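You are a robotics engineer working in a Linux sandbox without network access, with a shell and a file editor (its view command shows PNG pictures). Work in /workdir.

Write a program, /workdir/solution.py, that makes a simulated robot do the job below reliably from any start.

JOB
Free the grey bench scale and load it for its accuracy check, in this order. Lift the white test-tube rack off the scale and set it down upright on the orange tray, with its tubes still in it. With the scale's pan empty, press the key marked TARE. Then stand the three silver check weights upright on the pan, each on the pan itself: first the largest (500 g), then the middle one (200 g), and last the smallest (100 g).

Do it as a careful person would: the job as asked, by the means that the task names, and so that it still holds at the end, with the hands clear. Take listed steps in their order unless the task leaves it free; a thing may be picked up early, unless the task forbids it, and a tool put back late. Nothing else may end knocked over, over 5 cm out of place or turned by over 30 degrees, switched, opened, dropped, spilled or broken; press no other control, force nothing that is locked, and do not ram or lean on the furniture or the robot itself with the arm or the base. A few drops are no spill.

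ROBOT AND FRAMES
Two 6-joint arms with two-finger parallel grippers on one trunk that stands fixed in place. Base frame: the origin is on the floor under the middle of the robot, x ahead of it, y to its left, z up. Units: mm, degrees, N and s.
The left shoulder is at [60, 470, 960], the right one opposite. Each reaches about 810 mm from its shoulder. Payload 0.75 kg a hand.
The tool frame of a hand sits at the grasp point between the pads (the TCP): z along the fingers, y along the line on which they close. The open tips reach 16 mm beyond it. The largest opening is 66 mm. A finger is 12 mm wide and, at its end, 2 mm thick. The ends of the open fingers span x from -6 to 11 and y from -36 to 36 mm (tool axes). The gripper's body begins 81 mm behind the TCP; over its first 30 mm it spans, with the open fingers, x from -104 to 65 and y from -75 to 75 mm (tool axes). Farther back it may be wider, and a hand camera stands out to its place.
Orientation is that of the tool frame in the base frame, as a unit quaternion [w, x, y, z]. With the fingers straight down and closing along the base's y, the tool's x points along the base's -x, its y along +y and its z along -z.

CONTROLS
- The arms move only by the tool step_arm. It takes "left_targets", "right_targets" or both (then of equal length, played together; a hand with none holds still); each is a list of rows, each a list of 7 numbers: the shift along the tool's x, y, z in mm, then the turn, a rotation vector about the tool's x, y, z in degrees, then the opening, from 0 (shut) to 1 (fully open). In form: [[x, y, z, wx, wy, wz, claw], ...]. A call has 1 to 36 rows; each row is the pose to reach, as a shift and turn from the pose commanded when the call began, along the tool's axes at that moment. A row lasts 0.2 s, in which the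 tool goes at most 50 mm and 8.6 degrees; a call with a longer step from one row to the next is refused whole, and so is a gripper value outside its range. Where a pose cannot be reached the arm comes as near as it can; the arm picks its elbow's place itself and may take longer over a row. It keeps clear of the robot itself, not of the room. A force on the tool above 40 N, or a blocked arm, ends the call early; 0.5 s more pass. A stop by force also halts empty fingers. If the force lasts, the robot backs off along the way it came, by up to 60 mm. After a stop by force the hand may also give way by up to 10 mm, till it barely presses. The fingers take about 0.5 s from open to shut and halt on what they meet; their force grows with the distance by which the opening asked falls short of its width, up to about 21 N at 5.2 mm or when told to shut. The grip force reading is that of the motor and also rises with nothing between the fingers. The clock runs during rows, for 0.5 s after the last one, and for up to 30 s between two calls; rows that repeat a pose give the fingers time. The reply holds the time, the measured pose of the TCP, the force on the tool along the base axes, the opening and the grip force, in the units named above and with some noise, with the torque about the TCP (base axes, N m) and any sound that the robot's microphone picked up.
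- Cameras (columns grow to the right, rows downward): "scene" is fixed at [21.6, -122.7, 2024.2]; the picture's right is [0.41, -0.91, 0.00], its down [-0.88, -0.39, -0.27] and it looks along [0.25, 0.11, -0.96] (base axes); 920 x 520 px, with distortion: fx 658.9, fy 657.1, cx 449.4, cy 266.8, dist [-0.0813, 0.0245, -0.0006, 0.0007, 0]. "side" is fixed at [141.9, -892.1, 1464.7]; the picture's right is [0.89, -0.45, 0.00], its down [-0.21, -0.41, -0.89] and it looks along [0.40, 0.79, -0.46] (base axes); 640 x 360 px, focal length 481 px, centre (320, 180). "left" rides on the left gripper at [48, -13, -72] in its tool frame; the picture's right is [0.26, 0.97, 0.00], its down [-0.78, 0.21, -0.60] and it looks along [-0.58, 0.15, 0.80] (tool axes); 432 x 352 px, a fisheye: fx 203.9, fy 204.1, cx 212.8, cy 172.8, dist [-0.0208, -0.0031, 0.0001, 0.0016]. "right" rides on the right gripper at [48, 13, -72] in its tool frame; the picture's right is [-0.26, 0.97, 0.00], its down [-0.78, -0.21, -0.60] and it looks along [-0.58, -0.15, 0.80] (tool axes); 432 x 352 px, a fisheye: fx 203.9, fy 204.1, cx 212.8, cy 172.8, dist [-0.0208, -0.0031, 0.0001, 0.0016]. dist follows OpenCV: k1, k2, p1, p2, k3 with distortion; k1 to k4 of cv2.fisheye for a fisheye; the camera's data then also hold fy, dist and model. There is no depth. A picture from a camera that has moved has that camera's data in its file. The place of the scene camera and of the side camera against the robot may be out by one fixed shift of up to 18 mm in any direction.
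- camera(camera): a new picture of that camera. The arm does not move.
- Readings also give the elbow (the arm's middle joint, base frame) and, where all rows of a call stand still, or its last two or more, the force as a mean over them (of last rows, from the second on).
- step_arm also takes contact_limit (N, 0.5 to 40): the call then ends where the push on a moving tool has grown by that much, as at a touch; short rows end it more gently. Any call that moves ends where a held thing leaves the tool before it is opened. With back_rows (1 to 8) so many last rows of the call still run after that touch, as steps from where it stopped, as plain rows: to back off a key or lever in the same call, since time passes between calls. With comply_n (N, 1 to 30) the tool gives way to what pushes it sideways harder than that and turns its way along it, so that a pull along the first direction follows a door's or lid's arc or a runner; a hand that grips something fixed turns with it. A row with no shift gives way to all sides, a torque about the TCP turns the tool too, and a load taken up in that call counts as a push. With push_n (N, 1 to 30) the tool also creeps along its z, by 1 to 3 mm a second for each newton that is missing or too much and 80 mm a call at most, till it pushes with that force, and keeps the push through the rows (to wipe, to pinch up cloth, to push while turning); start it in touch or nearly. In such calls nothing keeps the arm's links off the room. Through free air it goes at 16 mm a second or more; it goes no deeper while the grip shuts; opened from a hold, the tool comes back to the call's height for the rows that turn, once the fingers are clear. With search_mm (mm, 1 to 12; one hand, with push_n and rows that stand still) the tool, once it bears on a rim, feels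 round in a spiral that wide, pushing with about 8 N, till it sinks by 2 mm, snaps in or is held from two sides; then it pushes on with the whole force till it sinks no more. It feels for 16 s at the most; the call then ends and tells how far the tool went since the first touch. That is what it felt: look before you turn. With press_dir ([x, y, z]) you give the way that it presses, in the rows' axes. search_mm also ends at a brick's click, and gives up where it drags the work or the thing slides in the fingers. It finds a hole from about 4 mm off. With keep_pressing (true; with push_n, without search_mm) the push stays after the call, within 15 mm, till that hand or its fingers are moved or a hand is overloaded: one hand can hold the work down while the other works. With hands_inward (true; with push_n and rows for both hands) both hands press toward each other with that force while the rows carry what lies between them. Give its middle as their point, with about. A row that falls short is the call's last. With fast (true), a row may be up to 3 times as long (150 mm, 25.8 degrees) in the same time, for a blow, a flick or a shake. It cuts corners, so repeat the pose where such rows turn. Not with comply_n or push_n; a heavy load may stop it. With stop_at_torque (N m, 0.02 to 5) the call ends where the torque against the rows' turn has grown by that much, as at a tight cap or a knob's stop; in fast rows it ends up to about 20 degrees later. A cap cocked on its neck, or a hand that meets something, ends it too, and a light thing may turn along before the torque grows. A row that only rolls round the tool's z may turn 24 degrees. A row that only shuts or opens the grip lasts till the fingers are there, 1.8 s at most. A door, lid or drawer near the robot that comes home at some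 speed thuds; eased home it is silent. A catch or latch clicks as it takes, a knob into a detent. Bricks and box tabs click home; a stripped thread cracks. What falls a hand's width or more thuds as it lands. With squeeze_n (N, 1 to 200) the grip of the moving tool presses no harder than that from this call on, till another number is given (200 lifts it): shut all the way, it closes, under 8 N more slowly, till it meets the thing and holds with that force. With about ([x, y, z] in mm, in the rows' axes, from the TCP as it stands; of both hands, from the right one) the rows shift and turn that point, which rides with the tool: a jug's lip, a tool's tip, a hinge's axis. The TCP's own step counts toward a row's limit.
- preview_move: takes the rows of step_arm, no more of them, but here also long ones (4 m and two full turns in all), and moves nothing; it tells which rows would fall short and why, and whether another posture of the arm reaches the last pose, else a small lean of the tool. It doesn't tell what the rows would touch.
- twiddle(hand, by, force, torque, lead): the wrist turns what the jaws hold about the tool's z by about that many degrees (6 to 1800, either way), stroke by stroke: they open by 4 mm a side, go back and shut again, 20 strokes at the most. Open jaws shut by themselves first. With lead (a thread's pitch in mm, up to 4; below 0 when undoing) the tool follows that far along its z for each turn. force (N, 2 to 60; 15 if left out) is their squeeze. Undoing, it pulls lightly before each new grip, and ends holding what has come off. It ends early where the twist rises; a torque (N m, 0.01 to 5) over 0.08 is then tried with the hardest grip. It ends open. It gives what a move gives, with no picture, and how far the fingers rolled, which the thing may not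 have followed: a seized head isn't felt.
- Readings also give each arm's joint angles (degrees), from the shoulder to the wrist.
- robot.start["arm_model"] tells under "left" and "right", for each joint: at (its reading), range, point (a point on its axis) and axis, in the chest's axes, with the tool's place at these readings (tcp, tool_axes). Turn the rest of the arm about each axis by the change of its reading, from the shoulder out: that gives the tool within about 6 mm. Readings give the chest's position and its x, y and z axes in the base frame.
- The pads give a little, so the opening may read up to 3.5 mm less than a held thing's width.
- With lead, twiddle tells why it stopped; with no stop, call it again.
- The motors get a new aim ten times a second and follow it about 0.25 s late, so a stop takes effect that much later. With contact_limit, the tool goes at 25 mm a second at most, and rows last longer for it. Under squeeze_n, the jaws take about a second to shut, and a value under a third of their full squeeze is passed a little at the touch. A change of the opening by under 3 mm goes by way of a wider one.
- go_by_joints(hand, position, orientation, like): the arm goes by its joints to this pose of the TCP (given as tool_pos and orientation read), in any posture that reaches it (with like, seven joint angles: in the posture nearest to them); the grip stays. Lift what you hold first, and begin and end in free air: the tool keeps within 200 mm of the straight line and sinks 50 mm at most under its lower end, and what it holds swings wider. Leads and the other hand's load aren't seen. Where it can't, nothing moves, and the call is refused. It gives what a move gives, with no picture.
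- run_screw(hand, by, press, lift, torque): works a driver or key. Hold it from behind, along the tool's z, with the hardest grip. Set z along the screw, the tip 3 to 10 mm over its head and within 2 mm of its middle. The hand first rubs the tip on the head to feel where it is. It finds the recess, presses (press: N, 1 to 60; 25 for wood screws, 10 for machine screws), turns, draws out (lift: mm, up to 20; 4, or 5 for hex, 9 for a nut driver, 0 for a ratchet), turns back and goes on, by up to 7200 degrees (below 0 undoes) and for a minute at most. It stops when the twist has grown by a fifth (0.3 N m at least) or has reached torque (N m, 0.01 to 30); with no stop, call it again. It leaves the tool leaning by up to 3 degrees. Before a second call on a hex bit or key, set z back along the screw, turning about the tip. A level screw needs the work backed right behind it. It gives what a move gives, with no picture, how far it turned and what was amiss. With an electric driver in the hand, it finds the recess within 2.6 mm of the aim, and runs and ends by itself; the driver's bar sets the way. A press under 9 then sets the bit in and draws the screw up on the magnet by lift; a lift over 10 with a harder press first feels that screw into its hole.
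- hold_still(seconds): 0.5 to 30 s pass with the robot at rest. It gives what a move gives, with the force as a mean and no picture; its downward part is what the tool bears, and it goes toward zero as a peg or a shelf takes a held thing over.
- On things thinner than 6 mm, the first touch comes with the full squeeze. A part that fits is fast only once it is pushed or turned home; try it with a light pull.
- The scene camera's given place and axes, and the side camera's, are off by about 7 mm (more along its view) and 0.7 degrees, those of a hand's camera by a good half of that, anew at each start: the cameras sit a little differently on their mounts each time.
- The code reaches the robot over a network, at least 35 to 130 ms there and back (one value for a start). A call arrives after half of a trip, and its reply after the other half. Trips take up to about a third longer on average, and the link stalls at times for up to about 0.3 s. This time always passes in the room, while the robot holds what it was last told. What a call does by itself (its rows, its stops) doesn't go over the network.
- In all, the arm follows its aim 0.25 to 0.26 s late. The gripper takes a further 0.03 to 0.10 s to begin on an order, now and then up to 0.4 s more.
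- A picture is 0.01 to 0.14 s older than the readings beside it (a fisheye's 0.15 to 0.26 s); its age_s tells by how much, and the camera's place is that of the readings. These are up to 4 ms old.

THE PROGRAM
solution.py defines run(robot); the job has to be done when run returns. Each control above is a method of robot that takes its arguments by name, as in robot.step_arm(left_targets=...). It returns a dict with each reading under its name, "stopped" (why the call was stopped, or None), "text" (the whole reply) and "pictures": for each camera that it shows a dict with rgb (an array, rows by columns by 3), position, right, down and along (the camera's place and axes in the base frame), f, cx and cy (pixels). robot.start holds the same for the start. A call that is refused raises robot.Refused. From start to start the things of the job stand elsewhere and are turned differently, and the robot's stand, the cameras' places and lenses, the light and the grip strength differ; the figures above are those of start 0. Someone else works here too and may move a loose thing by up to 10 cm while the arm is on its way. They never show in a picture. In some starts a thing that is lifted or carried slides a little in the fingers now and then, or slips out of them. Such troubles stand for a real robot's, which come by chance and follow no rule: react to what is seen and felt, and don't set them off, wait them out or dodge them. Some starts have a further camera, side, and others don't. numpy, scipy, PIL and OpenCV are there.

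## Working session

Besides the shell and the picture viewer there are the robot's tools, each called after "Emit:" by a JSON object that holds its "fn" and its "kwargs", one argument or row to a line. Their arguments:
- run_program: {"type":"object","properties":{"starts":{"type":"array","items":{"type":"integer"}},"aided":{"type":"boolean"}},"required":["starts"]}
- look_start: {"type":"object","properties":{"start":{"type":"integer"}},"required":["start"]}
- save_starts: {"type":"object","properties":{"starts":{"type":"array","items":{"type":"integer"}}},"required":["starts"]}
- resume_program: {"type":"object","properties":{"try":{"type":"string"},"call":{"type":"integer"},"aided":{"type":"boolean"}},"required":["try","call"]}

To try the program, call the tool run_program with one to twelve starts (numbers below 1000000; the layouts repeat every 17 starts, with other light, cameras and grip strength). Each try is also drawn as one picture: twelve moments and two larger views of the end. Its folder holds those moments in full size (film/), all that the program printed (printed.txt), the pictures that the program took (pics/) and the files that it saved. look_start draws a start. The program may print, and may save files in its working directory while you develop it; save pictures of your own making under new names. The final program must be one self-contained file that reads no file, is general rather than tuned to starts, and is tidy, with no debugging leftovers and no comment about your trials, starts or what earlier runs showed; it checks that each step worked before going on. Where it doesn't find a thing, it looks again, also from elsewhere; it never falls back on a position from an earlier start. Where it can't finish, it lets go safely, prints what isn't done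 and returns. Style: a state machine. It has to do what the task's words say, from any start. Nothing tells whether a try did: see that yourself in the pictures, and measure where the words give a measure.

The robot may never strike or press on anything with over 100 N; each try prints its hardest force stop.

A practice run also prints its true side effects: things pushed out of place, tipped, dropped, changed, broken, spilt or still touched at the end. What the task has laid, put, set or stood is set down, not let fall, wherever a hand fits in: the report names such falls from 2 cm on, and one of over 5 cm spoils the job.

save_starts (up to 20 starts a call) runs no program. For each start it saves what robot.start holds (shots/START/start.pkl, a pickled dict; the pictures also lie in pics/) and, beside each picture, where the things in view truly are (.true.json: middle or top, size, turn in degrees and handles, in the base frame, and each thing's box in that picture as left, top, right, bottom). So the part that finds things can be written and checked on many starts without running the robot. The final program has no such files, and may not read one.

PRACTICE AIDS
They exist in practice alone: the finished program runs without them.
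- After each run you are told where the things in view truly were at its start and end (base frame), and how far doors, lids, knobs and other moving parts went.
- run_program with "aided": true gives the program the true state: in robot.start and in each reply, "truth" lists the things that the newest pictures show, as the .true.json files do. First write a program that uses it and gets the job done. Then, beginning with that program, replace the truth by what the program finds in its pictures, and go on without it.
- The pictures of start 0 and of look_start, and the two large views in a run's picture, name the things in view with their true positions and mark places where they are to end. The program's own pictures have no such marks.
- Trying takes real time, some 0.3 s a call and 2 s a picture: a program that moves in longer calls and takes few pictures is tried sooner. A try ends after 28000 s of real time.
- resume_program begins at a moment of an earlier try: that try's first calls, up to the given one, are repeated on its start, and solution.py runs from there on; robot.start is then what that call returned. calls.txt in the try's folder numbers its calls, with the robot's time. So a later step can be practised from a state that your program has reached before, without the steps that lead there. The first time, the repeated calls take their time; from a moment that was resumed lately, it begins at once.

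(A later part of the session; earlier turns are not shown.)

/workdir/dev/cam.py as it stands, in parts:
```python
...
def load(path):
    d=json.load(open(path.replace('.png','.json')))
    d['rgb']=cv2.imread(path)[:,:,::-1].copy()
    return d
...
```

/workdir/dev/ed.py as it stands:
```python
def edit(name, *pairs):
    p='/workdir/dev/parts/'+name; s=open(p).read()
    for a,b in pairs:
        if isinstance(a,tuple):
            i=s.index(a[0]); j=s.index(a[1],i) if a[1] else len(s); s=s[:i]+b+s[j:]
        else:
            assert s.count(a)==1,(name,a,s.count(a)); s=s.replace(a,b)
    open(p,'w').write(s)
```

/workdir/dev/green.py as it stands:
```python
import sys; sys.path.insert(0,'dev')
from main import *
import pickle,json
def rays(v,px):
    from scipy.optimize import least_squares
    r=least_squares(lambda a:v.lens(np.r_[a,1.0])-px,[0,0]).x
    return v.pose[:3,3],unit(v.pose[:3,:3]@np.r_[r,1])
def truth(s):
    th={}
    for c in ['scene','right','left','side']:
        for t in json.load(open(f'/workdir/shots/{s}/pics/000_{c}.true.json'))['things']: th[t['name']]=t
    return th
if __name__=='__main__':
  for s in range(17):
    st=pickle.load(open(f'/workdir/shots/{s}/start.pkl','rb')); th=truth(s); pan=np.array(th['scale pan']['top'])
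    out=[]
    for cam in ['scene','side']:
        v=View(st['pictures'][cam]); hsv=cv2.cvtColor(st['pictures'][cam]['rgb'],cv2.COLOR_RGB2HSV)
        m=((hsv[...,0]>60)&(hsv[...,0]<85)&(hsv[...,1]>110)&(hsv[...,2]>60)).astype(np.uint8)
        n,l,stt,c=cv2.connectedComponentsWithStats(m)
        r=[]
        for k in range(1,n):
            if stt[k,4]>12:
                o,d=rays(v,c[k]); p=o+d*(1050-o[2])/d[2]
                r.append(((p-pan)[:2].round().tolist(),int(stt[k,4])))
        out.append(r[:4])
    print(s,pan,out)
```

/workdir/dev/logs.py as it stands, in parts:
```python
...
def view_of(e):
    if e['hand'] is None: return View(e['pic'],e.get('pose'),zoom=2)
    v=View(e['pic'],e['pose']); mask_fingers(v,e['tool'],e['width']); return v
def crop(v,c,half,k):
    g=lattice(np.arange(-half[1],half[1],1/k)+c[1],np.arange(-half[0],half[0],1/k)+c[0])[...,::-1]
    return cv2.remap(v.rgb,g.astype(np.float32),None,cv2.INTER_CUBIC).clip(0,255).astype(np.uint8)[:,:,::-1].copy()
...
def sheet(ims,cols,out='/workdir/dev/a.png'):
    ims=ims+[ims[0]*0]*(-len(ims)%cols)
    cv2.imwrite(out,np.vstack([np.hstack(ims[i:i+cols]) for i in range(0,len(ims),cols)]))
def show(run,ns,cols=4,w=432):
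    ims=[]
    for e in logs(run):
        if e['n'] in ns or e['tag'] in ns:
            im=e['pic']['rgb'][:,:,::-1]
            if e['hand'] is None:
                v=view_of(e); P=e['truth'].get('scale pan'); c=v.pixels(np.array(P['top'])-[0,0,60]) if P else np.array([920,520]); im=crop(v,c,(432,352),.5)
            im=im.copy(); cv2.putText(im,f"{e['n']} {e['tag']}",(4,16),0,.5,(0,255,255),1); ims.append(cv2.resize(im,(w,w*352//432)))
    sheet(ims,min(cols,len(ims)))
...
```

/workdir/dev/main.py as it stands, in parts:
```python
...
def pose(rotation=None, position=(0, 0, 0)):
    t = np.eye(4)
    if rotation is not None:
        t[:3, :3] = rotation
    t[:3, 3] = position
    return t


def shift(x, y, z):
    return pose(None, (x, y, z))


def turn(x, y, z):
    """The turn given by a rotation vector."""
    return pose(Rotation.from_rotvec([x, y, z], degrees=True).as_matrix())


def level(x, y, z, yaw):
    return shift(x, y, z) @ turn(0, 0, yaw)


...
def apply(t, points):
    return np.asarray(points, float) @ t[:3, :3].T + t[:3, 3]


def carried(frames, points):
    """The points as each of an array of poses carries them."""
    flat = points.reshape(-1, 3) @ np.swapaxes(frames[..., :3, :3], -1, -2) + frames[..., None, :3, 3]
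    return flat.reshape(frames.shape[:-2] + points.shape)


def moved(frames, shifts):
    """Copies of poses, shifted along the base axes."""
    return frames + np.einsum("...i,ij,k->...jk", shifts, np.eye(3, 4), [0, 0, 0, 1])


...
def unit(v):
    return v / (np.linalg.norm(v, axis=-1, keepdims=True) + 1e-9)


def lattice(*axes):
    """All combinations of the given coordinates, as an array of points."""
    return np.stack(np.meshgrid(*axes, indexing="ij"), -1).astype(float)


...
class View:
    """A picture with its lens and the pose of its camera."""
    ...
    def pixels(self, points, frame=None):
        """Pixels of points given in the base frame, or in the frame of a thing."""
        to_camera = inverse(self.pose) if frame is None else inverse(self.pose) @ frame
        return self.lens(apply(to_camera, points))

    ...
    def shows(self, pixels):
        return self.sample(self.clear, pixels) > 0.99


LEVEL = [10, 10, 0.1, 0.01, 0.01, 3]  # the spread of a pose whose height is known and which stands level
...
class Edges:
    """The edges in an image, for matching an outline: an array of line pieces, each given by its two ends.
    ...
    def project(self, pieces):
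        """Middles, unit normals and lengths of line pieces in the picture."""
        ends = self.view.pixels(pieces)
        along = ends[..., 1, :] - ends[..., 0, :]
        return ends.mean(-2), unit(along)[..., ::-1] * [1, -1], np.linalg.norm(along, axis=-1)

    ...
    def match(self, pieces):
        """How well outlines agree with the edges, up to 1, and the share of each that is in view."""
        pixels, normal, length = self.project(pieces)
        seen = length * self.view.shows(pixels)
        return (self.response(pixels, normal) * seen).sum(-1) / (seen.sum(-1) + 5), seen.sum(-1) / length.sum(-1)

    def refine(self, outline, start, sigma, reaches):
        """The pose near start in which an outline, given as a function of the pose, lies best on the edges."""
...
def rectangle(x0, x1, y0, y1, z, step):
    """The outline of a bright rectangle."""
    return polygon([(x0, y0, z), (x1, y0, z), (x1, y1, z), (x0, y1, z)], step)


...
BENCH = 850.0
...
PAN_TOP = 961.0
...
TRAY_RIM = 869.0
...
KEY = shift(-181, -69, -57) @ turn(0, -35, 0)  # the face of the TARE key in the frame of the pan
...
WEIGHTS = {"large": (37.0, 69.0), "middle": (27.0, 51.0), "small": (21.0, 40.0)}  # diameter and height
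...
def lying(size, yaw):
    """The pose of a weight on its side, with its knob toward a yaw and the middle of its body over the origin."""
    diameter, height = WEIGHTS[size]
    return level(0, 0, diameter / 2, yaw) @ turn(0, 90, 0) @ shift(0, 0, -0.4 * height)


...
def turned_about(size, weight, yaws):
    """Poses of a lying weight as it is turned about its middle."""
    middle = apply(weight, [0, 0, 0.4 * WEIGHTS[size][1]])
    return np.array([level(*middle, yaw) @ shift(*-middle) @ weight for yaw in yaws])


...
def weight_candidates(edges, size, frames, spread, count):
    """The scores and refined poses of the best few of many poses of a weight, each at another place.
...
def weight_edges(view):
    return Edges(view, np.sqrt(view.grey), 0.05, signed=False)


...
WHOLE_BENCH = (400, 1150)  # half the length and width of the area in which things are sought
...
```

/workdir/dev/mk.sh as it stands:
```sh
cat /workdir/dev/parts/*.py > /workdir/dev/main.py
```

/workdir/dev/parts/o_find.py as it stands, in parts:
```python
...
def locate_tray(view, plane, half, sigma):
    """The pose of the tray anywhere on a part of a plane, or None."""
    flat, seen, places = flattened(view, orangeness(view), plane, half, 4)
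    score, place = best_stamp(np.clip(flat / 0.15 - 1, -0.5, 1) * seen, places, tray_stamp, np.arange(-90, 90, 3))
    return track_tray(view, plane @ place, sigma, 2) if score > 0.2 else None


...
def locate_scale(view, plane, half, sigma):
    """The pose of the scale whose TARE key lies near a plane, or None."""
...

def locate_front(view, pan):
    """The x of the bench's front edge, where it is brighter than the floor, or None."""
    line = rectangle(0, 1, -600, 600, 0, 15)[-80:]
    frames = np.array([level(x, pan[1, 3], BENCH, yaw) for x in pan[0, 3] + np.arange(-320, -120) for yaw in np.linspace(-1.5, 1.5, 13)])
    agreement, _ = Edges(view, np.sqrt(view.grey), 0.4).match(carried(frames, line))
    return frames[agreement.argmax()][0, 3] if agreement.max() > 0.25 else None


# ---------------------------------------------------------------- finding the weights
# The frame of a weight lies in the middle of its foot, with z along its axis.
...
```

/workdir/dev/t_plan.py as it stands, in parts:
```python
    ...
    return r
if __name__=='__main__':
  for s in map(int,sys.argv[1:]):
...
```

View /workdir/dev/a.png

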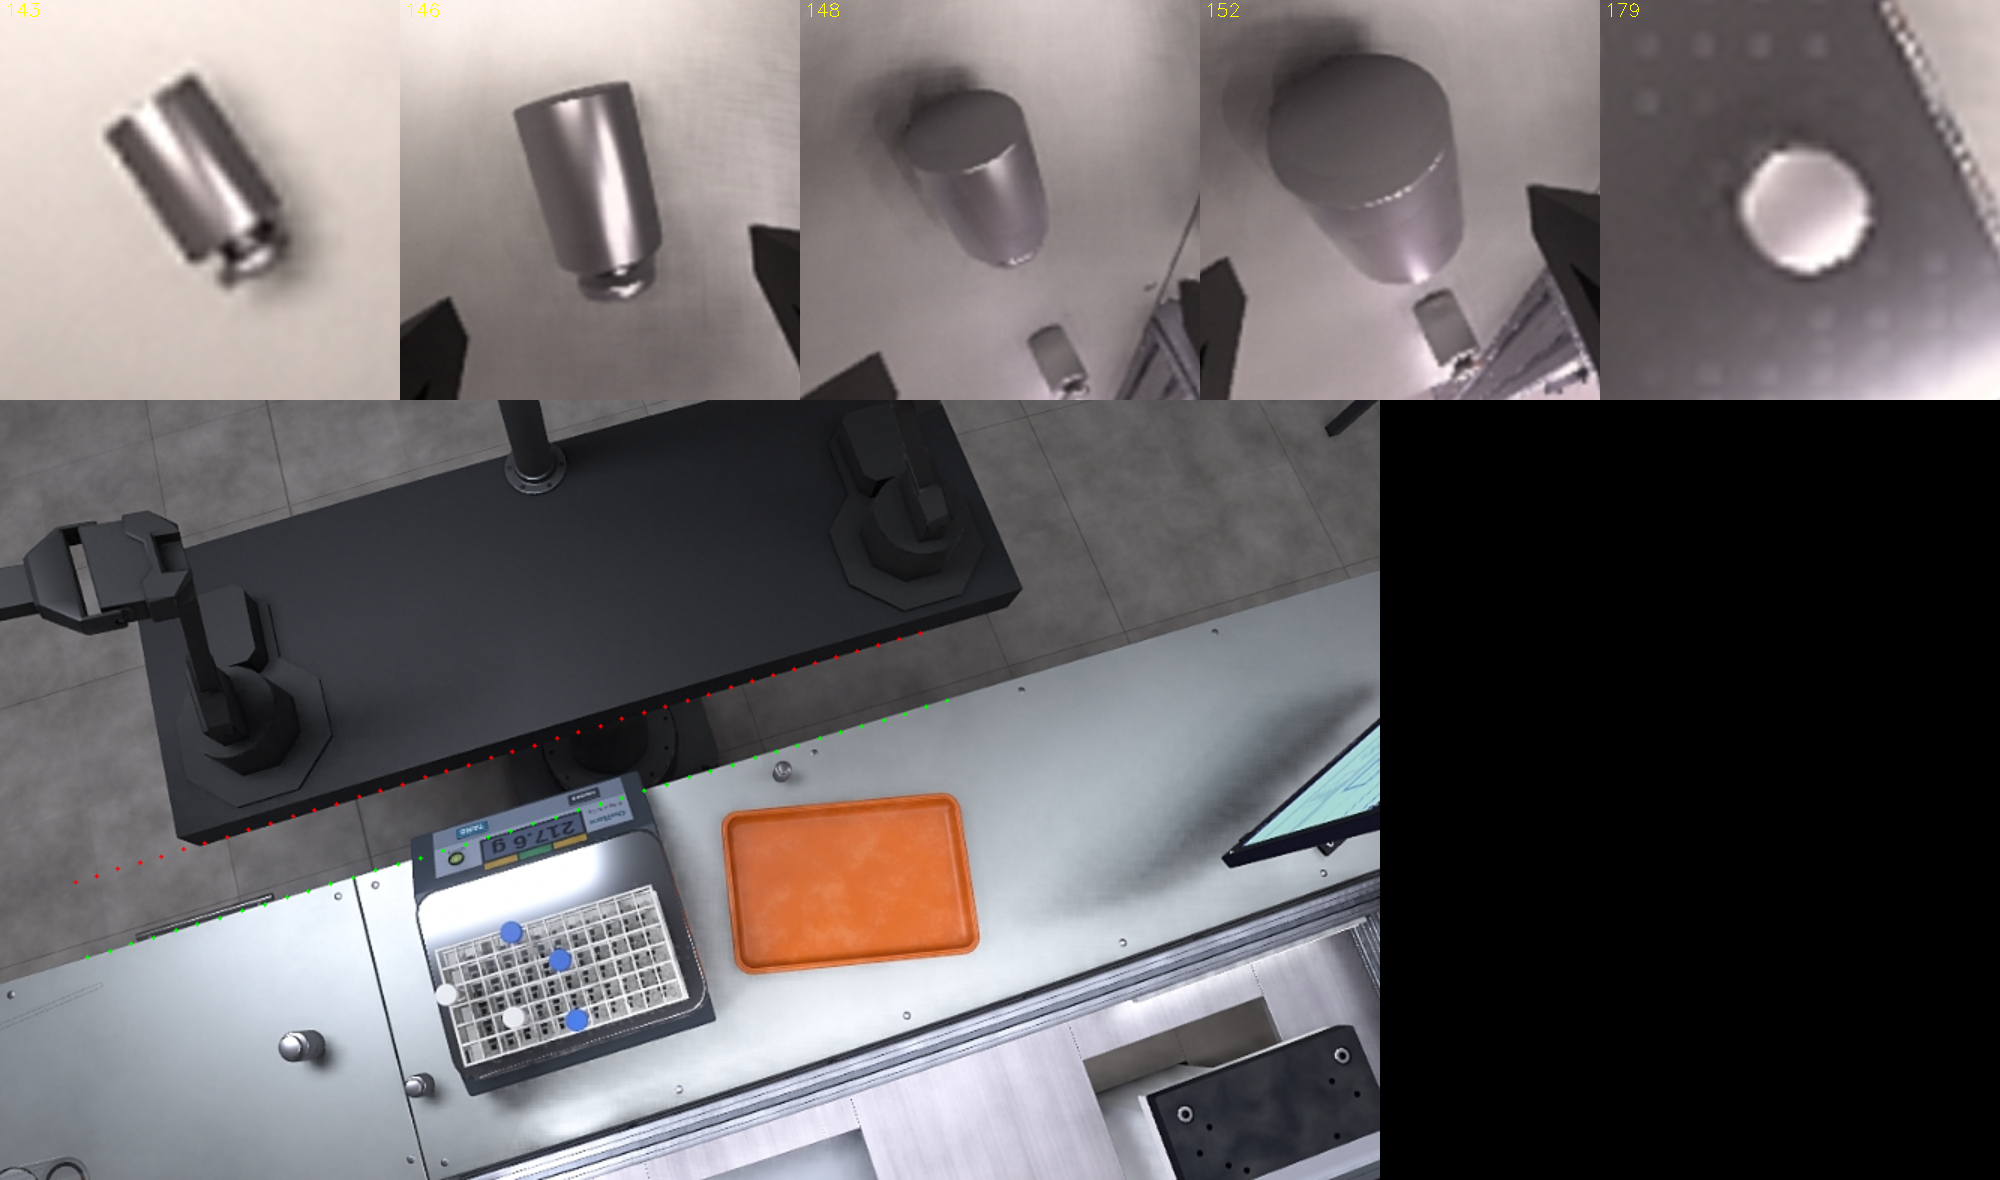

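```bash
cd /workdir/dev; cat t_ly2.py | head -40; cat > t_fr.py <<'E'
from logs import *
def prof(view,pan):
    line = rectangle(0, 1, -600, 600, 0, 15)[-80:]
    xs=pan[0, 3] + np.arange(-320, -120)
    frames = np.array([level(x, pan[1, 3], BENCH, yaw) for x in xs for yaw in np.linspace(-1.5, 1.5, 13)])
    a, _ = Edges(view, np.sqrt(view.grey), 0.4).match(carried(frames, line))
    a=a.reshape(len(xs),-1).max(1)
    pk=np.flatnonzero((a==ndimage.maximum_filter1d(a,15))&(a>.1))
    return [(int(xs[i]-pan[0,3]),round(float(a[i]),2)) for i in pk]
for f in sorted(glob.glob('/workdir/runs/0[12]*/log.pkl')):
    run=f.split('/')[-2]
    if run<'017': continue
    L=pickle.load(open(f,'rb'))
    if L[0]['hand'] is not None or L[0]['n']>5: continue
    pan=next(e['room']['pan'] for e in L if e['room']['pan'] is not None)
    print(run,prof(view_of(L[0]),pan))
E
python t_fr.py
```

```text
from logs import *
for run,n in (('016_start7',273),('016_start13',187)):
    S=pickle.load(open(f'/workdir/runs/{run}/snap.pkl','rb')); job=pickle.loads(S[n][1]); room=job.room; size='small'
    if run[-1]=='7':
        e=[e for e in logs(run) if e['n']==273][0]; v=view_of(e); room.weights.pop(size,None); job.misses=[]; job.backdrop.grey=job.backdrop.grey.astype(np.float32)
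        job.see_weights(v,[size])
    w=room.weights[size]; print(run,apply(w,[0,0,17]),w[:3,2])
    for h in job.hands:
        for leans in ((44,48,52),range(42,139,16)):
            print(h.name,[int(min(rate_grips(h,room,size,w@g).min(),9999)) for g in side_grips(size,leans)])
    p=handier_places(job.hands,room,size); print(np.sort(p[1])[:12])
    plan=plan_weight(job.hands,room,size,np.zeros((0,3))); print(plan and plan[0].name)
017_start0 [(-304, 0.24), (-253, 0.1), (-179, 0.46)]
017_start11 [(-282, 0.4), (-215, 0.13), (-204, 0.13), (-179, 0.42), (-125, 0.14)]
017_start12 [(-206, 0.11), (-178, 0.46), (-137, 0.15)]
017_start14 [(-295, 0.3), (-195, 0.14), (-179, 0.41)]
017_start16 [(-231, 0.38), (-204, 0.1), (-179, 0.38), (-129, 0.14)]
017_start3 [(-225, 0.28), (-178, 0.31), (-138, 0.13)]
017_start7 [(-278, 0.34), (-204, 0.17), (-178, 0.43), (-127, 0.11)]
017_start8 [(-304, 0.18), (-237, 0.12), (-179, 0.46)]
017_start9 [(-316, 0.41), (-178, 0.42), (-140, 0.13)]
018_start17 [(-281, 0.43), (-214, 0.11), (-202, 0.12), (-178, 0.44), (-125, 0.14)]
018_start29 [(-208, 0.13), (-178, 0.49), (-140, 0.11)]
018_start7 [(-278, 0.34), (-204, 0.17), (-178, 0.43), (-127, 0.11)]
018_start9 [(-316, 0.41), (-178, 0.42), (-140, 0.13)]
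020_start36 [(-231, 0.34), (-178, 0.38), (-129, 0.16)]
020_start37 [(-227, 0.31), (-178, 0.36), (-135, 0.14)]
020_start38 [(-279, 0.36), (-203, 0.11), (-179, 0.43), (-129, 0.13)]
020_start39 [(-194, 0.14), (-178, 0.38)]
020_start40 [(-226, 0.12), (-216, 0.11), (-178, 0.49)]
020_start44 [(-279, 0.19), (-208, 0.11), (-178, 0.46)]
020_start47 [(-309, 0.34), (-260, 0.54), (-129, 0.15)]
020_start49 [(-288, 0.32), (-198, 0.17), (-178, 0.43)]
021_start44 [(-279, 0.19), (-208, 0.12), (-178, 0.44)]
021_start50 [(-238, 0.32), (-179, 0.42), (-121, 0.14)]
021_start51 [(-284, 0.39), (-201, 0.16), (-179, 0.44)]
021_start52 [(-242, 0.3), (-199, 0.16), (-179, 0.44)]
021_start53 [(-230, 0.39), (-205, 0.11), (-179, 0.37), (-132, 0.14)]
021_start54 [(-239, 0.25), (-200, 0.14), (-179, 0.42)]
021_start55 [(-285, 0.28), (-202, 0.11), (-180, 0.42), (-123, 0.14)]
021_start56 [(-204, 0.1), (-179, 0.35), (-130, 0.15)]
021_start57 [(-283, 0.4), (-232, 0.11), (-200, 0.13), (-178, 0.44)]
021_start58 [(-282, 0.37), (-178, 0.44), (-123, 0.15)]
021_start59 [(-278, 0.37), (-204, 0.12), (-179, 0.37), (-129, 0.15)]
021_start60 [(-217, 0.13), (-202, 0.12), (-178, 0.47), (-124, 0.14)]
```

```bash
cd /workdir/dev; cat > x.py <<'E'
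from ed import edit
edit('o_find.py',
(('def locate_front(','# ---------------------------------------------------------------- finding the weights'),'''def locate_front(view, pan):
    """The x of the bench's front edge, the last long line before the pan at which the picture brightens; or None."""
    line, places = rectangle(0, 1, -600, 600, 0, 15)[-80:], pan[0, 3] + np.arange(-340, -120)
    frames = np.array([[level(x, pan[1, 3], BENCH, yaw) for yaw in np.linspace(-1.5, 1.5, 13)] for x in places])
    agreement = Edges(view, np.sqrt(view.grey), 0.4).match(carried(frames, line))[0].max(1)
    return max(places[(agreement == ndimage.maximum_filter1d(agreement, 15)) & (agreement > 0.23)], default=None)


'''))
E
python x.py; sh mk.sh; cat > x.py <<'E'
from logs import *
out=[]
for d in sorted(glob.glob('/workdir/shots/*/start.pkl'),key=lambda s:int(s.split('/')[-2])):
    st=pickle.load(open(d,'rb')); v=View(st['pictures']['scene'],zoom=2)
    tray = locate_tray(v, shift(500, 0, TRAY_RIM), WHOLE_BENCH, [20, 20, 20, 0.01, 0.01, 5])
    if tray is None: out.append((d.split('/')[-2],'notray')); continue
    v.pose=shift(0,0,TRAY_RIM-tray[2,3])@v.pose
    pan = locate_scale(v, shift(450, 0, PAN_TOP + KEY[2, 3]), WHOLE_BENCH, LEVEL)
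    f=locate_front(v,pan); out.append((d.split('/')[-2],None if f is None else round(f-pan[0,3])))
print(out)
n=0
for f in sorted(glob.glob('/workdir/runs/0[12]*/log.pkl')):
    run=f.split('/')[-2]
    try: L=pickle.load(open(f,'rb'))
    except Exception as ex: print(run,'unreadable'); continue
    ly=[(e['n'],e['tag'],e['hand'] and e['hand'][0],k[:3]) for e in L for k,t in e['truth'].items() if 'check weight' in k and abs(t.get('tilt',0)-90)<15 and e['tag'] in('survey','find_weights','take_weight')]
    if ly: print(run,len(ly),ly[:7])
E
python x.py
```

```text
[('0', -179), ('1', -180), ('2', -179), ('3', -178), ('4', -179), ('5', -180), ('6', -179), ('7', -179), ('8', -179), ('9', -178), ('10', -179), ('11', -179), ('12', -178), ('13', -261), ('14', -179), ('15', -179), ('16', -179), ('17', -178), ('18', -178), ('19', -179), ('20', -179), ('21', -178), ('22', -179), ('23', -179), ('24', -179), ('25', -179), ('26', -180), ('27', -178), ('28', -178), ('29', -179), ('30', -259), ('31', -178), ('32', -178), ('33', -178)]
015_start10 38 [(188, 'survey', None, 'sma'), (189, 'survey', None, 'sma'), (191, 'survey', 'l', 'sma'), (194, 'take_weight', 'l', 'sma'), (198, 'survey', None, 'sma'), (199, 'survey', None, 'sma'), (201, 'survey', 'l', 'sma')]
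015_start15 12 [(116, 'survey', None, 'lar'), (120, 'take_weight', 'r', 'lar'), (122, 'take_weight', 'r', 'lar'), (125, 'take_weight', 'r', 'lar'), (167, 'survey', None, 'mid'), (171, 'take_weight', 'r', 'mid'), (173, 'take_weight', 'r', 'mid')]
015_start4 8 [(141, 'survey', None, 'lar'), (144, 'take_weight', 'r', 'lar'), (146, 'take_weight', 'r', 'lar'), (150, 'take_weight', 'r', 'lar'), (232, 'survey', None, 'sma'), (236, 'take_weight', 'r', 'sma'), (238, 'take_weight', 'r', 'sma')]
015_start5 33 [(199, 'survey', None, 'sma'), (200, 'survey', None, 'sma'), (202, 'survey', 'r', 'sma'), (204, 'survey', None, 'sma'), (205, 'survey', None, 'sma'), (207, 'survey', 'r', 'sma'), (209, 'survey', None, 'sma')]
016_start13 22 [(183, 'survey', None, 'sma'), (187, 'take_weight', 'l', 'sma'), (192, 'survey', None, 'sma'), (196, 'take_weight', 'l', 'sma'), (201, 'survey', None, 'sma'), (205, 'take_weight', 'l', 'sma'), (210, 'survey', None, 'sma')]
016_start7 33 [(273, 'survey', None, 'sma'), (274, 'survey', None, 'sma'), (278, 'take_weight', 'l', 'sma'), (283, 'survey', None, 'sma'), (284, 'survey', None, 'sma'), (286, 'survey', 'r', 'sma'), (289, 'take_weight', 'r', 'sma')]
017_start3 3 [(123, 'survey', None, 'lar'), (126, 'take_weight', 'r', 'lar'), (130, 'take_weight', 'r', 'lar')]
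017_start7 77 [(173, 'survey', None, 'sma'), (174, 'survey', None, 'sma'), (177, 'survey', 'r', 'sma'), (227, 'survey', None, 'sma'), (228, 'survey', None, 'sma'), (231, 'survey', 'l', 'sma'), (290, 'survey', None, 'sma')]
018_start9 4 [(124, 'survey', None, 'lar'), (127, 'take_weight', 'r', 'lar'), (129, 'take_weight', 'r', 'lar'), (131, 'take_weight', 'r', 'lar')]
021_start52 5 [(142, 'survey', None, 'lar'), (143, 'find_weights', None, 'lar'), (146, 'take_weight', 'r', 'lar'), (148, 'take_weight', 'r', 'lar'), (152, 'take_weight', 'r', 'lar')]
021_start58 5 [(238, 'survey', None, 'sma'), (239, 'find_weights', None, 'sma'), (243, 'take_weight', 'r', 'sma'), (245, 'take_weight', 'r', 'sma'), (247, 'take_weight', 'r', 'sma')]
```

```bash
cd /workdir/dev; cat > t_lds.py <<'E'
# data set of lying weights
from logs import *
D=[]; ims=[]
for f in sorted(glob.glob('/workdir/runs/0[12]*/log.pkl')):
    run=f.split('/')[-2]
    if run<'015': continue
    L=pickle.load(open(f,'rb')); cnt={}
    for e in L:
        if e['tag'] not in('survey','find_weights','take_weight') or e['room']['pan'] is None: continue
        for k,t in e['truth'].items():
            if 'check weight' not in k or abs(t.get('tilt',0)-90)>15 or t['centre'][2]<840: continue
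            size=k.split()[0]; c=np.array(t['centre'])+(e['room']['pan'][:3,3]-e['truth']['scale pan']['top'])
            if e['hand'] and e['tag']!='take_weight': continue
            key=(size,tuple(np.round(c/10)),e['hand'] is None); cnt[key]=cnt.get(key,0)+1
            if cnt[key]>(1 if e['hand'] is None else 3): continue
            v=view_of(e); cc=v.pixels(c); dist=np.linalg.norm(c-v.pose[:3,3])
            if e['hand'] and (dist>230 or not v.shows(cc[None])[0]): continue
            h=v.focal[0]*WEIGHTS[size][1]/dist*.8+(0 if e['hand'] else 4); k_=90/h
            im=cv2.resize(crop(v,cc,(h,h),k_),(180,180))
            for ax,col in(([25,0,0],(0,0,255)),([0,25,0],(0,255,0))):
                d=unit(v.pixels(c+ax)-cc); cv2.arrowedLine(im,(160,160),tuple(int(a) for a in 160+18*d),col,1)
            cv2.putText(im,f"{len(D)} {run[1:3]}_{run[9:]} {e['n']}{size[0]} {t['yaw']:.0f}",(2,12),0,.42,(0,255,255),1); ims.append(im)
            D.append(dict(e,size=size,c=c,run=run))
pickle.dump(D,open('lying.pkl','wb')); sheet(ims,10); print(len(D))
E
python t_lds.py
```

```text
41
```

View /workdir/dev/a.png

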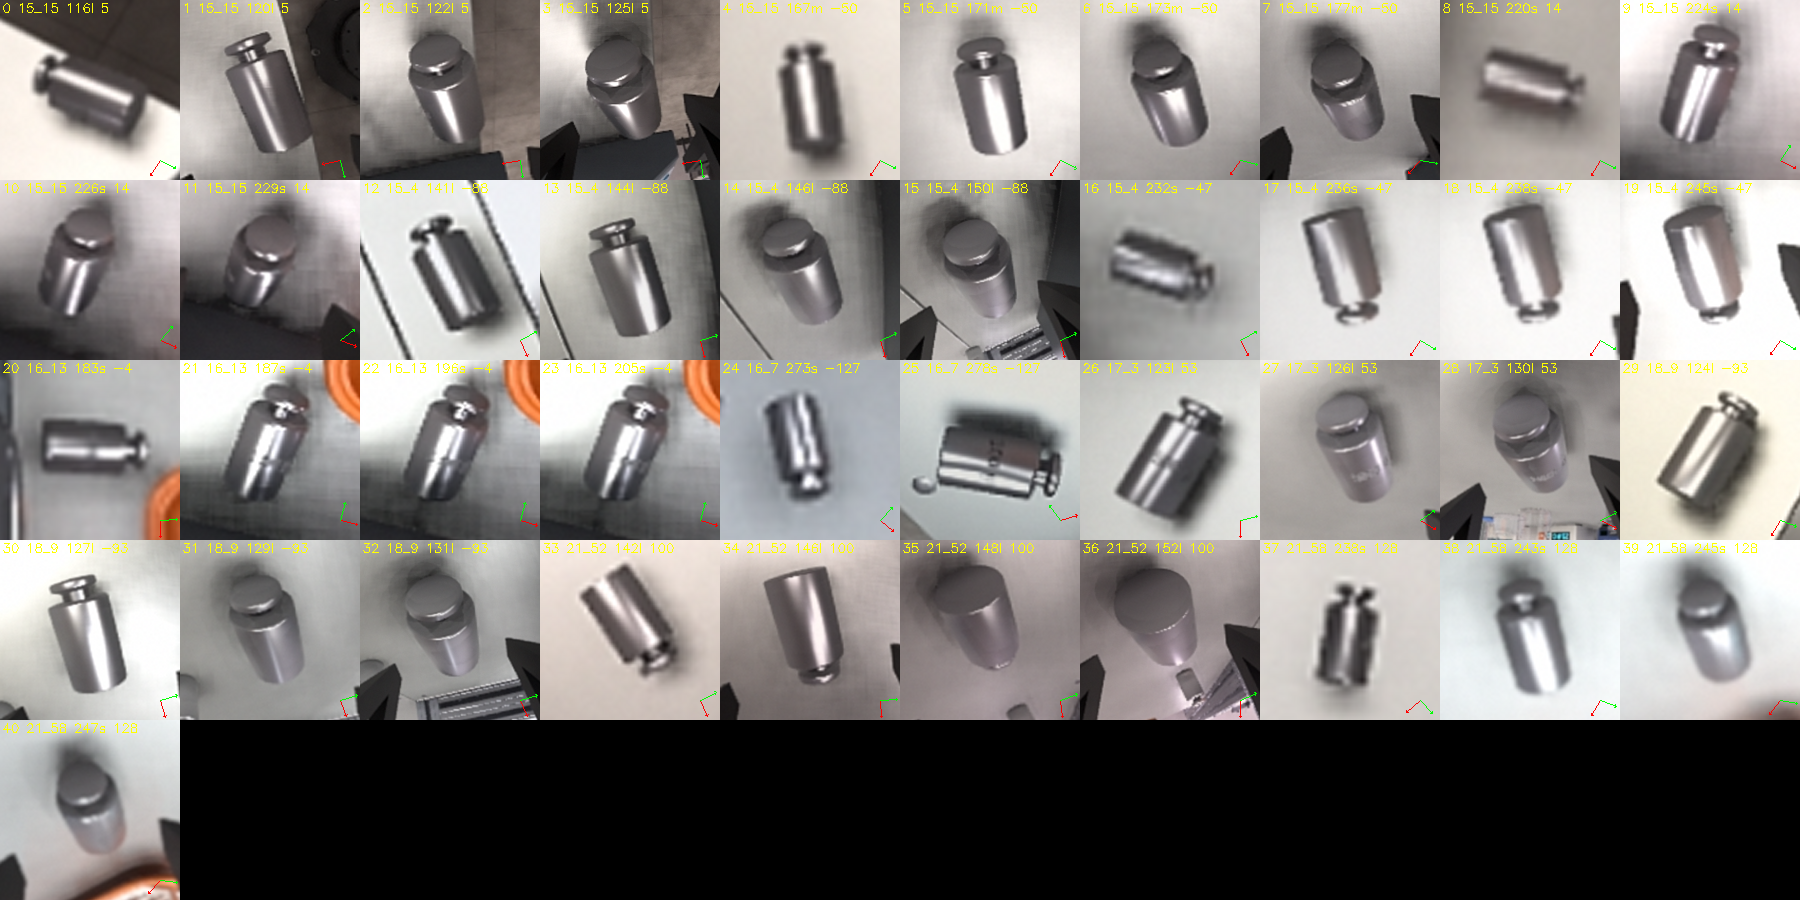

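```bash
cd /workdir/dev; cat > t_ldir.py <<'E'
from logs import *
import main, main_020 as old
D=pickle.load(open('lying.pkl','rb'))
LAB={0:(-1,-.3),1:(-.3,-1),4:(0,-1),5:(-.2,-1),8:(1,.2),9:(.3,-1),12:(-.4,-1),13:(-.3,-1),16:(1,.3),17:(.2,1),20:(1,0),21:(.3,-1),24:(.2,1),25:(1,.1),26:(.5,-1),27:(-.3,-1),29:(.5,-1),30:(-.3,-1),33:(.6,1),34:(.2,1),37:(.1,-1),38:(-.2,-1)}
for i,e in enumerate(D):
    lab=LAB[max(k for k in LAB if k<=i)]; v=e['v']=view_of(e); e['edges']=weight_edges(v); yaw=e['truth'][e['size']+' check weight']['yaw']
    e['yaw']=max((yaw+90,yaw-90),key=lambda y:(v.pixels(e['c']+10*turn(0,0,y)[:3,0])-v.pixels(e['c']))@lab)
    e['w']=shift(*e['c'][:2],BENCH if e['c'][2]<930 else PAN_TOP)@lying(e['size'],e['yaw'])
def best(e,flip,w=None):
    size=e['size']; steps=np.arange(-18,18.1,1.5) if w is None else np.arange(-9,9.1,1.5)
    g=turned_about(size,e['w'] if w is None else w,flip+np.arange(-7,8,7))
    fr=moved(g[:,None],lattice(steps,steps,[-4,0,4] if e['hand'] else [0]).reshape(-1,3)).reshape(-1,4,4)
    return max(weight_candidates(e['edges'],size,fr,(3,2,1.5) if e['hand'] else (2,.1,.1),2),key=lambda f:f[0])
def make(R=.36,rho=.065,zc=.935,ir=.33,iz=.99,neck=0,inner=1):
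    def weight_outline(size, frames, eye):
        diameter, height = WEIGHTS[size]
        foot, axis = frames[..., None, :3, 3], frames[..., None, :3, 2]
        above = ((eye - foot) * axis).sum(-1, keepdims=True)
        aside = eye - foot - above * axis
        out, away = unit(aside), np.linalg.norm(aside, axis=-1, keepdims=True) + 1e-6
        across = np.cross(axis, out)
        def line(radius, z, angles, cover=None):
            points = foot + height * z * axis + diameter * radius * (np.cos(angles) * out + np.sin(angles) * across)
            pieces=np.stack([points[..., :-1, :], points[..., 1:, :]], -2)
            for r,zz in cover or ():
                middles = pieces.mean(-2)
                level = ((middles - foot) * axis).sum(-1, keepdims=True)
                share = (zz * height - level) / (above - level+1e-6)
                hidden = (share[...,0] > 0) & (np.linalg.norm(middles + (eye - middles) * share - foot - zz * height * axis, axis=-1) < r * diameter)
                pieces[hidden] = middles[hidden][:, None]
            return pieces
        limb = np.arccos(np.minimum(diameter / 2 / away, 1)); span=np.linspace(-1,1,17)[:,None]
        sides = [line(0.5, np.linspace(0.02, 0.7, 7)[:, None], side * limb) for side in (-1, 1)]
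        rise=above-zc*height
        slope=np.arctan2(-(away*np.cos(span*np.pi)-R*diameter)*np.sign(rise),np.abs(rise))
        knob=line(R+rho*height/diameter*(np.cos(slope)-1),zc+rho*np.sin(slope),span*np.pi,[(.52,.755)])
        parts=[*sides,line(.5,0,span*np.where(above<0,np.pi,limb)),line(.485,.755,span*np.where(above>.755*height,np.pi,limb),[(.4,.91)]),knob]
        if inner: parts.append(line(ir,iz,span[::2]*limb*(rise>.3*away)))
        if neck: parts+=[line(neck,np.array([[.77],[.86]]),side*limb,[(.52,.755),(.4,.91)]) for side in(-1,1)]
        return np.concatenate(parts,-3)
    return weight_outline
def report(name):
    r=np.array([[best(e,f)[0] for f in(0,180)] for e in D]); hand=np.array([e['hand'] is not None for e in D])
    print(name,'scene true %.2f min %.2f margin'%(r[~hand,0].mean(),r[~hand,0].min()),np.round(100*(r[~hand,0]-r[~hand,1])).astype(int))
    print(name,'hand  true %.2f min %.2f margin'%(r[hand,0].mean(),r[hand,0].min()),np.round(100*(r[hand,0]-r[hand,1])).astype(int))
if __name__=='__main__':
    main.weight_outline=old.weight_outline; report('old')
    main.weight_outline=make(); report('new')
    pickle.dump([best(e,0)[1] for e in D],open('lying_fit.pkl','wb'))
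E
time python t_ldir.py
```

```text
old scene true 0.30 min 0.20 margin [-18 -12  -6  -9   7 -13   9   8 -11   1 -11]
old hand  true 0.44 min 0.29 margin [ 22  18   7  14  14   9  16  18  11  16  21  21  -9 -14  -9  15  17  17   4   9   7  16  15  16 -11  -2   0  17  13  12]
new scene true 0.40 min 0.31 margin [ 6 10  1  3  8 -1  5  8  0  5  3]
new hand  true 0.45 min 0.35 margin [-1 -1 -3  2 -3 -6  3  4  0  3  1 -5  9  9 11 -1  0 -1 16  5  2  5 -2 -8 11 14 20  4 -3 -6]
real	0m48.889s
user	0m47.013s
sys	0m0.980s
```

```bash
cd /workdir/dev; cat > x.py <<'E'
from t_ldir import *
F=pickle.load(open('lying_fit.pkl','rb'))
H=[i for i,e in enumerate(D) if e['hand']]
def val(p,refit=False):
    f=make(**p); s=[]
    for i in H:
        e=D[i]; eye=e['v'].pose[:3,3]
        if refit: F[i]=e['edges'].refine(lambda t:f(e['size'],t,eye),F[i],[2,3,3,5,1.5,.01],[2,1.5])
        s.append(e['edges'].match(f(e['size'],F[i],eye))[0])
    return np.mean(s)
p=dict(R=.36,rho=.065,zc=.935,ir=.33,iz=.99)
for it in range(3):
    print(round(val(p,True),4),{k:round(v,3) for k,v in p.items()})
    for k in p:
        c=[p[k]+d for d in np.arange(-.04,.041,.005)]; p[k]=max(c,key=lambda x:val({**p,k:x}))
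print(round(val(p,True),4),p)
print('no inner',val({**p,'inner':0}),[ (n,round(val({**p,'neck':n}),4)) for n in(.14,.17,.2,.23,.26)])
f=make(**p); ims=[]
for i in (1,2,3,5,13,15,17,19,25,27,34,35,0,12,26,33):
    e=D[i]; v=e['v']; c=apply(F[i],[0,0,WEIGHTS[e['size']][1]/2]); cc=v.pixels(c); h=v.focal[0]*WEIGHTS[e['size']][1]/np.linalg.norm(c-v.pose[:3,3])*.65; k=120/h
    im=cv2.resize(crop(v,cc,(h,h),k),(240,240)); P=f(e['size'],F[i],v.pose[:3,3])
    for a,b in (v.pixels(P)-cc+h)*k:
        if np.linalg.norm(a-b)>.1: cv2.line(im,tuple(int(x) for x in a),tuple(int(x) for x in b),(0,0,255),1)
    ims.append(im)
sheet(ims,8)
E
time python x.py
```

```text
0.4492 {'R': 0.36, 'rho': 0.065, 'zc': 0.935, 'ir': 0.33, 'iz': 0.99}
0.4652 {'R': np.float64(0.365), 'rho': np.float64(0.055), 'zc': np.float64(0.935), 'ir': np.float64(0.355), 'iz': np.float64(0.96)}
0.4831 {'R': np.float64(0.37), 'rho': np.float64(0.045), 'zc': np.float64(0.935), 'ir': np.float64(0.37), 'iz': np.float64(0.92)}
0.488 {'R': np.float64(0.375), 'rho': np.float64(0.03999999999999995), 'zc': np.float64(0.935), 'ir': np.float64(0.36999999999999994), 'iz': np.float64(0.9149999999999999)}
no inner 0.4950124088448671 [(0.14, np.float64(0.4808)), (0.17, np.float64(0.4803)), (0.2, np.float64(0.4821)), (0.23, np.float64(0.4828)), (0.26, np.float64(0.4812))]
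real	0m10.650s
user	0m9.437s
sys	0m0.849s
```

View /workdir/dev/a.png

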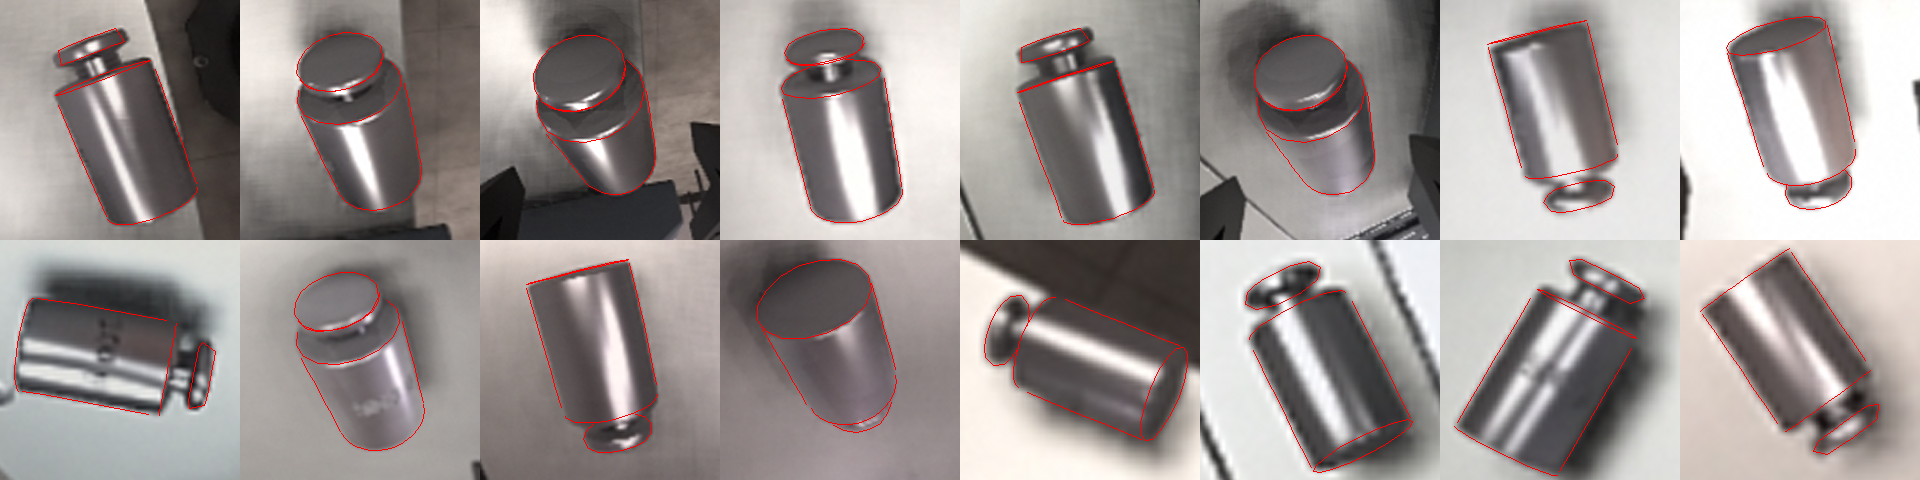

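```bash
cd /workdir/dev; cat > x.py <<'E'
from t_ldir import *
f=main.weight_outline=make(R=.372,rho=.045,zc=.935,inner=0)
rows=[]
for e in D:
    r=[]
    for flip in (0,180):
        s,w=best(e,flip); P=f(e['size'],w,e['v'].pose[:3,3]); px,nm,ln=e['edges'].project(P); ln=ln*e['v'].shows(px)
        unit_=e['v'].focal[0]*WEIGHTS[e['size']][1]/np.linalg.norm(e['c']-e['v'].pose[:3,3])
        r.append((s,ln.sum()/unit_))
    rows.append(r)
r=np.array(rows); hand=np.array([e['hand'] is not None for e in D])
print('true',np.round(100*r[~hand,0,0]),np.round(100*r[hand,0,0]))
for tau in (0,.1,.2,.3):
    m=(r[:,0,0]-tau)*r[:,0,1]-(r[:,1,0]-tau)*r[:,1,1]
    print(tau,np.round(100*m[~hand]).astype(int),np.round(100*m[hand]).astype(int))
E
time python x.py; sed -n 1,40p t_wscene3.py; sed -n 1,40p t_h5.py
```

```text
true [39. 42. 32. 46. 36. 41. 40. 49. 38. 48. 43.] [43. 48. 49. 50. 52. 53. 49. 44. 37. 50. 53. 49. 53. 54. 58. 42. 42. 41. 41. 54. 49. 51. 45. 40. 56. 45. 51. 54. 59. 58.]
0 [12 22  5 19 28 -2 34 43 16 28 12] [13 35 54 46 21 32 38 37 30 31 37 44 30 28 29 24 33 25 15 73 62 36 23 24 28 30 18 48 16 28]
0.1 [15 23  5 19 28 -3 31 44 16 28 12] [13 33 46 43 18 27 37 35 24 29 35 36 29 31 32 22 31 23 15 72 57 35 20 16 29 33 27 47 13 23]
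0.2 [17 25  5 18 28 -3 29 44 15 28 12] [13 30 38 39 16 21 35 33 18 27 33 28 28 33 35 21 30 22 15 70 51 34 18  8 31 36 37 45 11 18]
0.3 [19 26  5 18 29 -3 27 45 15 28 11] [13 28 30 35 14 16 34 31 12 26 31 20 28 35 39 19 28 21 16 69 46 33 15  0 33 39 46 43  9 12]
from logs import *
from green import truth
import time,os
os.chdir('/workdir')
C=[]
for s in range(34):
    st=pickle.load(open(f'shots/{s}/start.pkl','rb')); th=truth(s); v=View(st['pictures']['scene'])
    if 'scale pan' not in th: continue
    t=th['orange tray']; T=level(*t['centre'][:2],TRAY_RIM,t['yaw']); P=shift(*th['scale pan']['top'])
    tr,a,sh=locate_tray(v,[500,0],(300,700),[20,20,20,1,1,5]); v.pose=shift(*(T-tr)[:3,3])@v.pose
    front=P[0,3]-(262 if P[0,3]==511 else 182)
    g=lattice(np.arange(front,front+392,3),np.arange(-500,500,3)+P[1,3],[BENCH]).reshape(-1,3)
    g=g[~((np.abs(g[:,0]-P[0,3]+39)<172)&(np.abs(g[:,1]-P[1,3])<158))]
    v.hide(block_points((-200,-147,-111),(122,147,-14)),P,0); v.hide(block_points((-34,-125,0),(94,125,75)),P,0)
    C.append((s,v,th,g))
for par in eval(sys.argv[1]):
    PAR.update(par); out=[]
    for s,v,th,g in C:
        E=Edges(v,np.sqrt(v.grey),par['f'],False); row=[]
        cs={z:np.array(th[z+' check weight']['centre'][:2]) for z in WEIGHTS}
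        far=g[np.min([np.linalg.norm(g[:,:2]-c,axis=1)-WEIGHTS[z][0]/2 for z,c in cs.items()],0)>14]
        for size in WEIGHTS:
            row.append([max([f[0] for f in weight_candidates(E,size,moved(shift(*cs[z],BENCH),lattice(*[np.arange(-12,13,3)]*2,[0]).reshape(-1,3)),[2,2,.1,.1,.1,.01],1)],default=0) for z in WEIGHTS]
                 +[max(f[0] for f in weight_candidates(E,size,moved(np.eye(4),far),[2,2,.1,.1,.1,.01],2))])
        out.append(row)
    o=np.array(out)*100; d=np.stack([o[:,i,i] for i in range(3)],1); m=d-o[:,:,3]
    perm=np.min([d.sum(1)-o[:,[0,1,2],list(p)].sum(1) for p in itertools.permutations(range(3)) if p!=(0,1,2)],0)
    print(par,'true',d.mean(0),'false',o[:,:,3].mean(0),o[:,:,3].max(0),'worst margins',np.sort(m,0)[:3].T.round().tolist(),'perm',np.sort(perm)[:3],flush=True)
from logs import *
ims=[]
for run,n in (('014_start3',39),('016_start8',39),('016_start11',36)):
  for e in logs(run):
    if e['n']==n:
        v=view_of(e); g=shift(0,0,-20)@e['tool']@e['load']['held']
        T=[t for k,t in e['truth'].items() if k.endswith('rack')][0]; off=e['room']['pan'][:3,3]-e['truth']['scale pan']['top']
        t=level(*(np.array(T['centre'])+off+[0,0,34]),T['yaw']-180)
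        print(run,'true',t[:3,3],'off',off,'guess',g[:3,3],'tool',e['tool'][:3,3])
        for r in deck_candidates(v,[t],6,18):
            sc,r=count_cells(v,r,6); r=align_deck(v,r,[10,10,10,3,3,3],[3,2]); print('  ',round(sc,1),round(deck_evidence(v,r),2),twist(inverse(t)@r))
            if 'b' not in dir() or b[0]!=run: b=(run,r)
        r=b[1]; arm=shift(*apply(inverse(g),e['tool'][:3,3])[:2],0)
        gs=[g@arm@turn(0,0,y)@inverse(arm) for y in range(-60,61,12)]
        for p,y,q in sorted(((p,y,q) for y,gg in zip(range(-60,61,12),gs) for p,q in lock_on_grid(v,gg,6,57)),key=lambda l:-l[0])[:6]:
            q=align_deck(v,q,[10,10,10,3,3,3],[4,2.5]); sc,q=count_cells(v,q,6); print('     ',int(p),y,round(sc,1),round(deck_evidence(v,q),2),twist(inverse(t)@q))
        im=cv2.resize(e['pic']['rgb'][:,:,::-1],None,fx=1.5,fy=1.5)
        for p in v.pixels(deck_bars()[0],r): cv2.circle(im,tuple(int(a) for a in p*1.5),1,(0,0,255),-1)
        ims.append(im)
sheet(ims,3)
real	0m22.932s
user	0m21.227s
sys	0m0.922s
```

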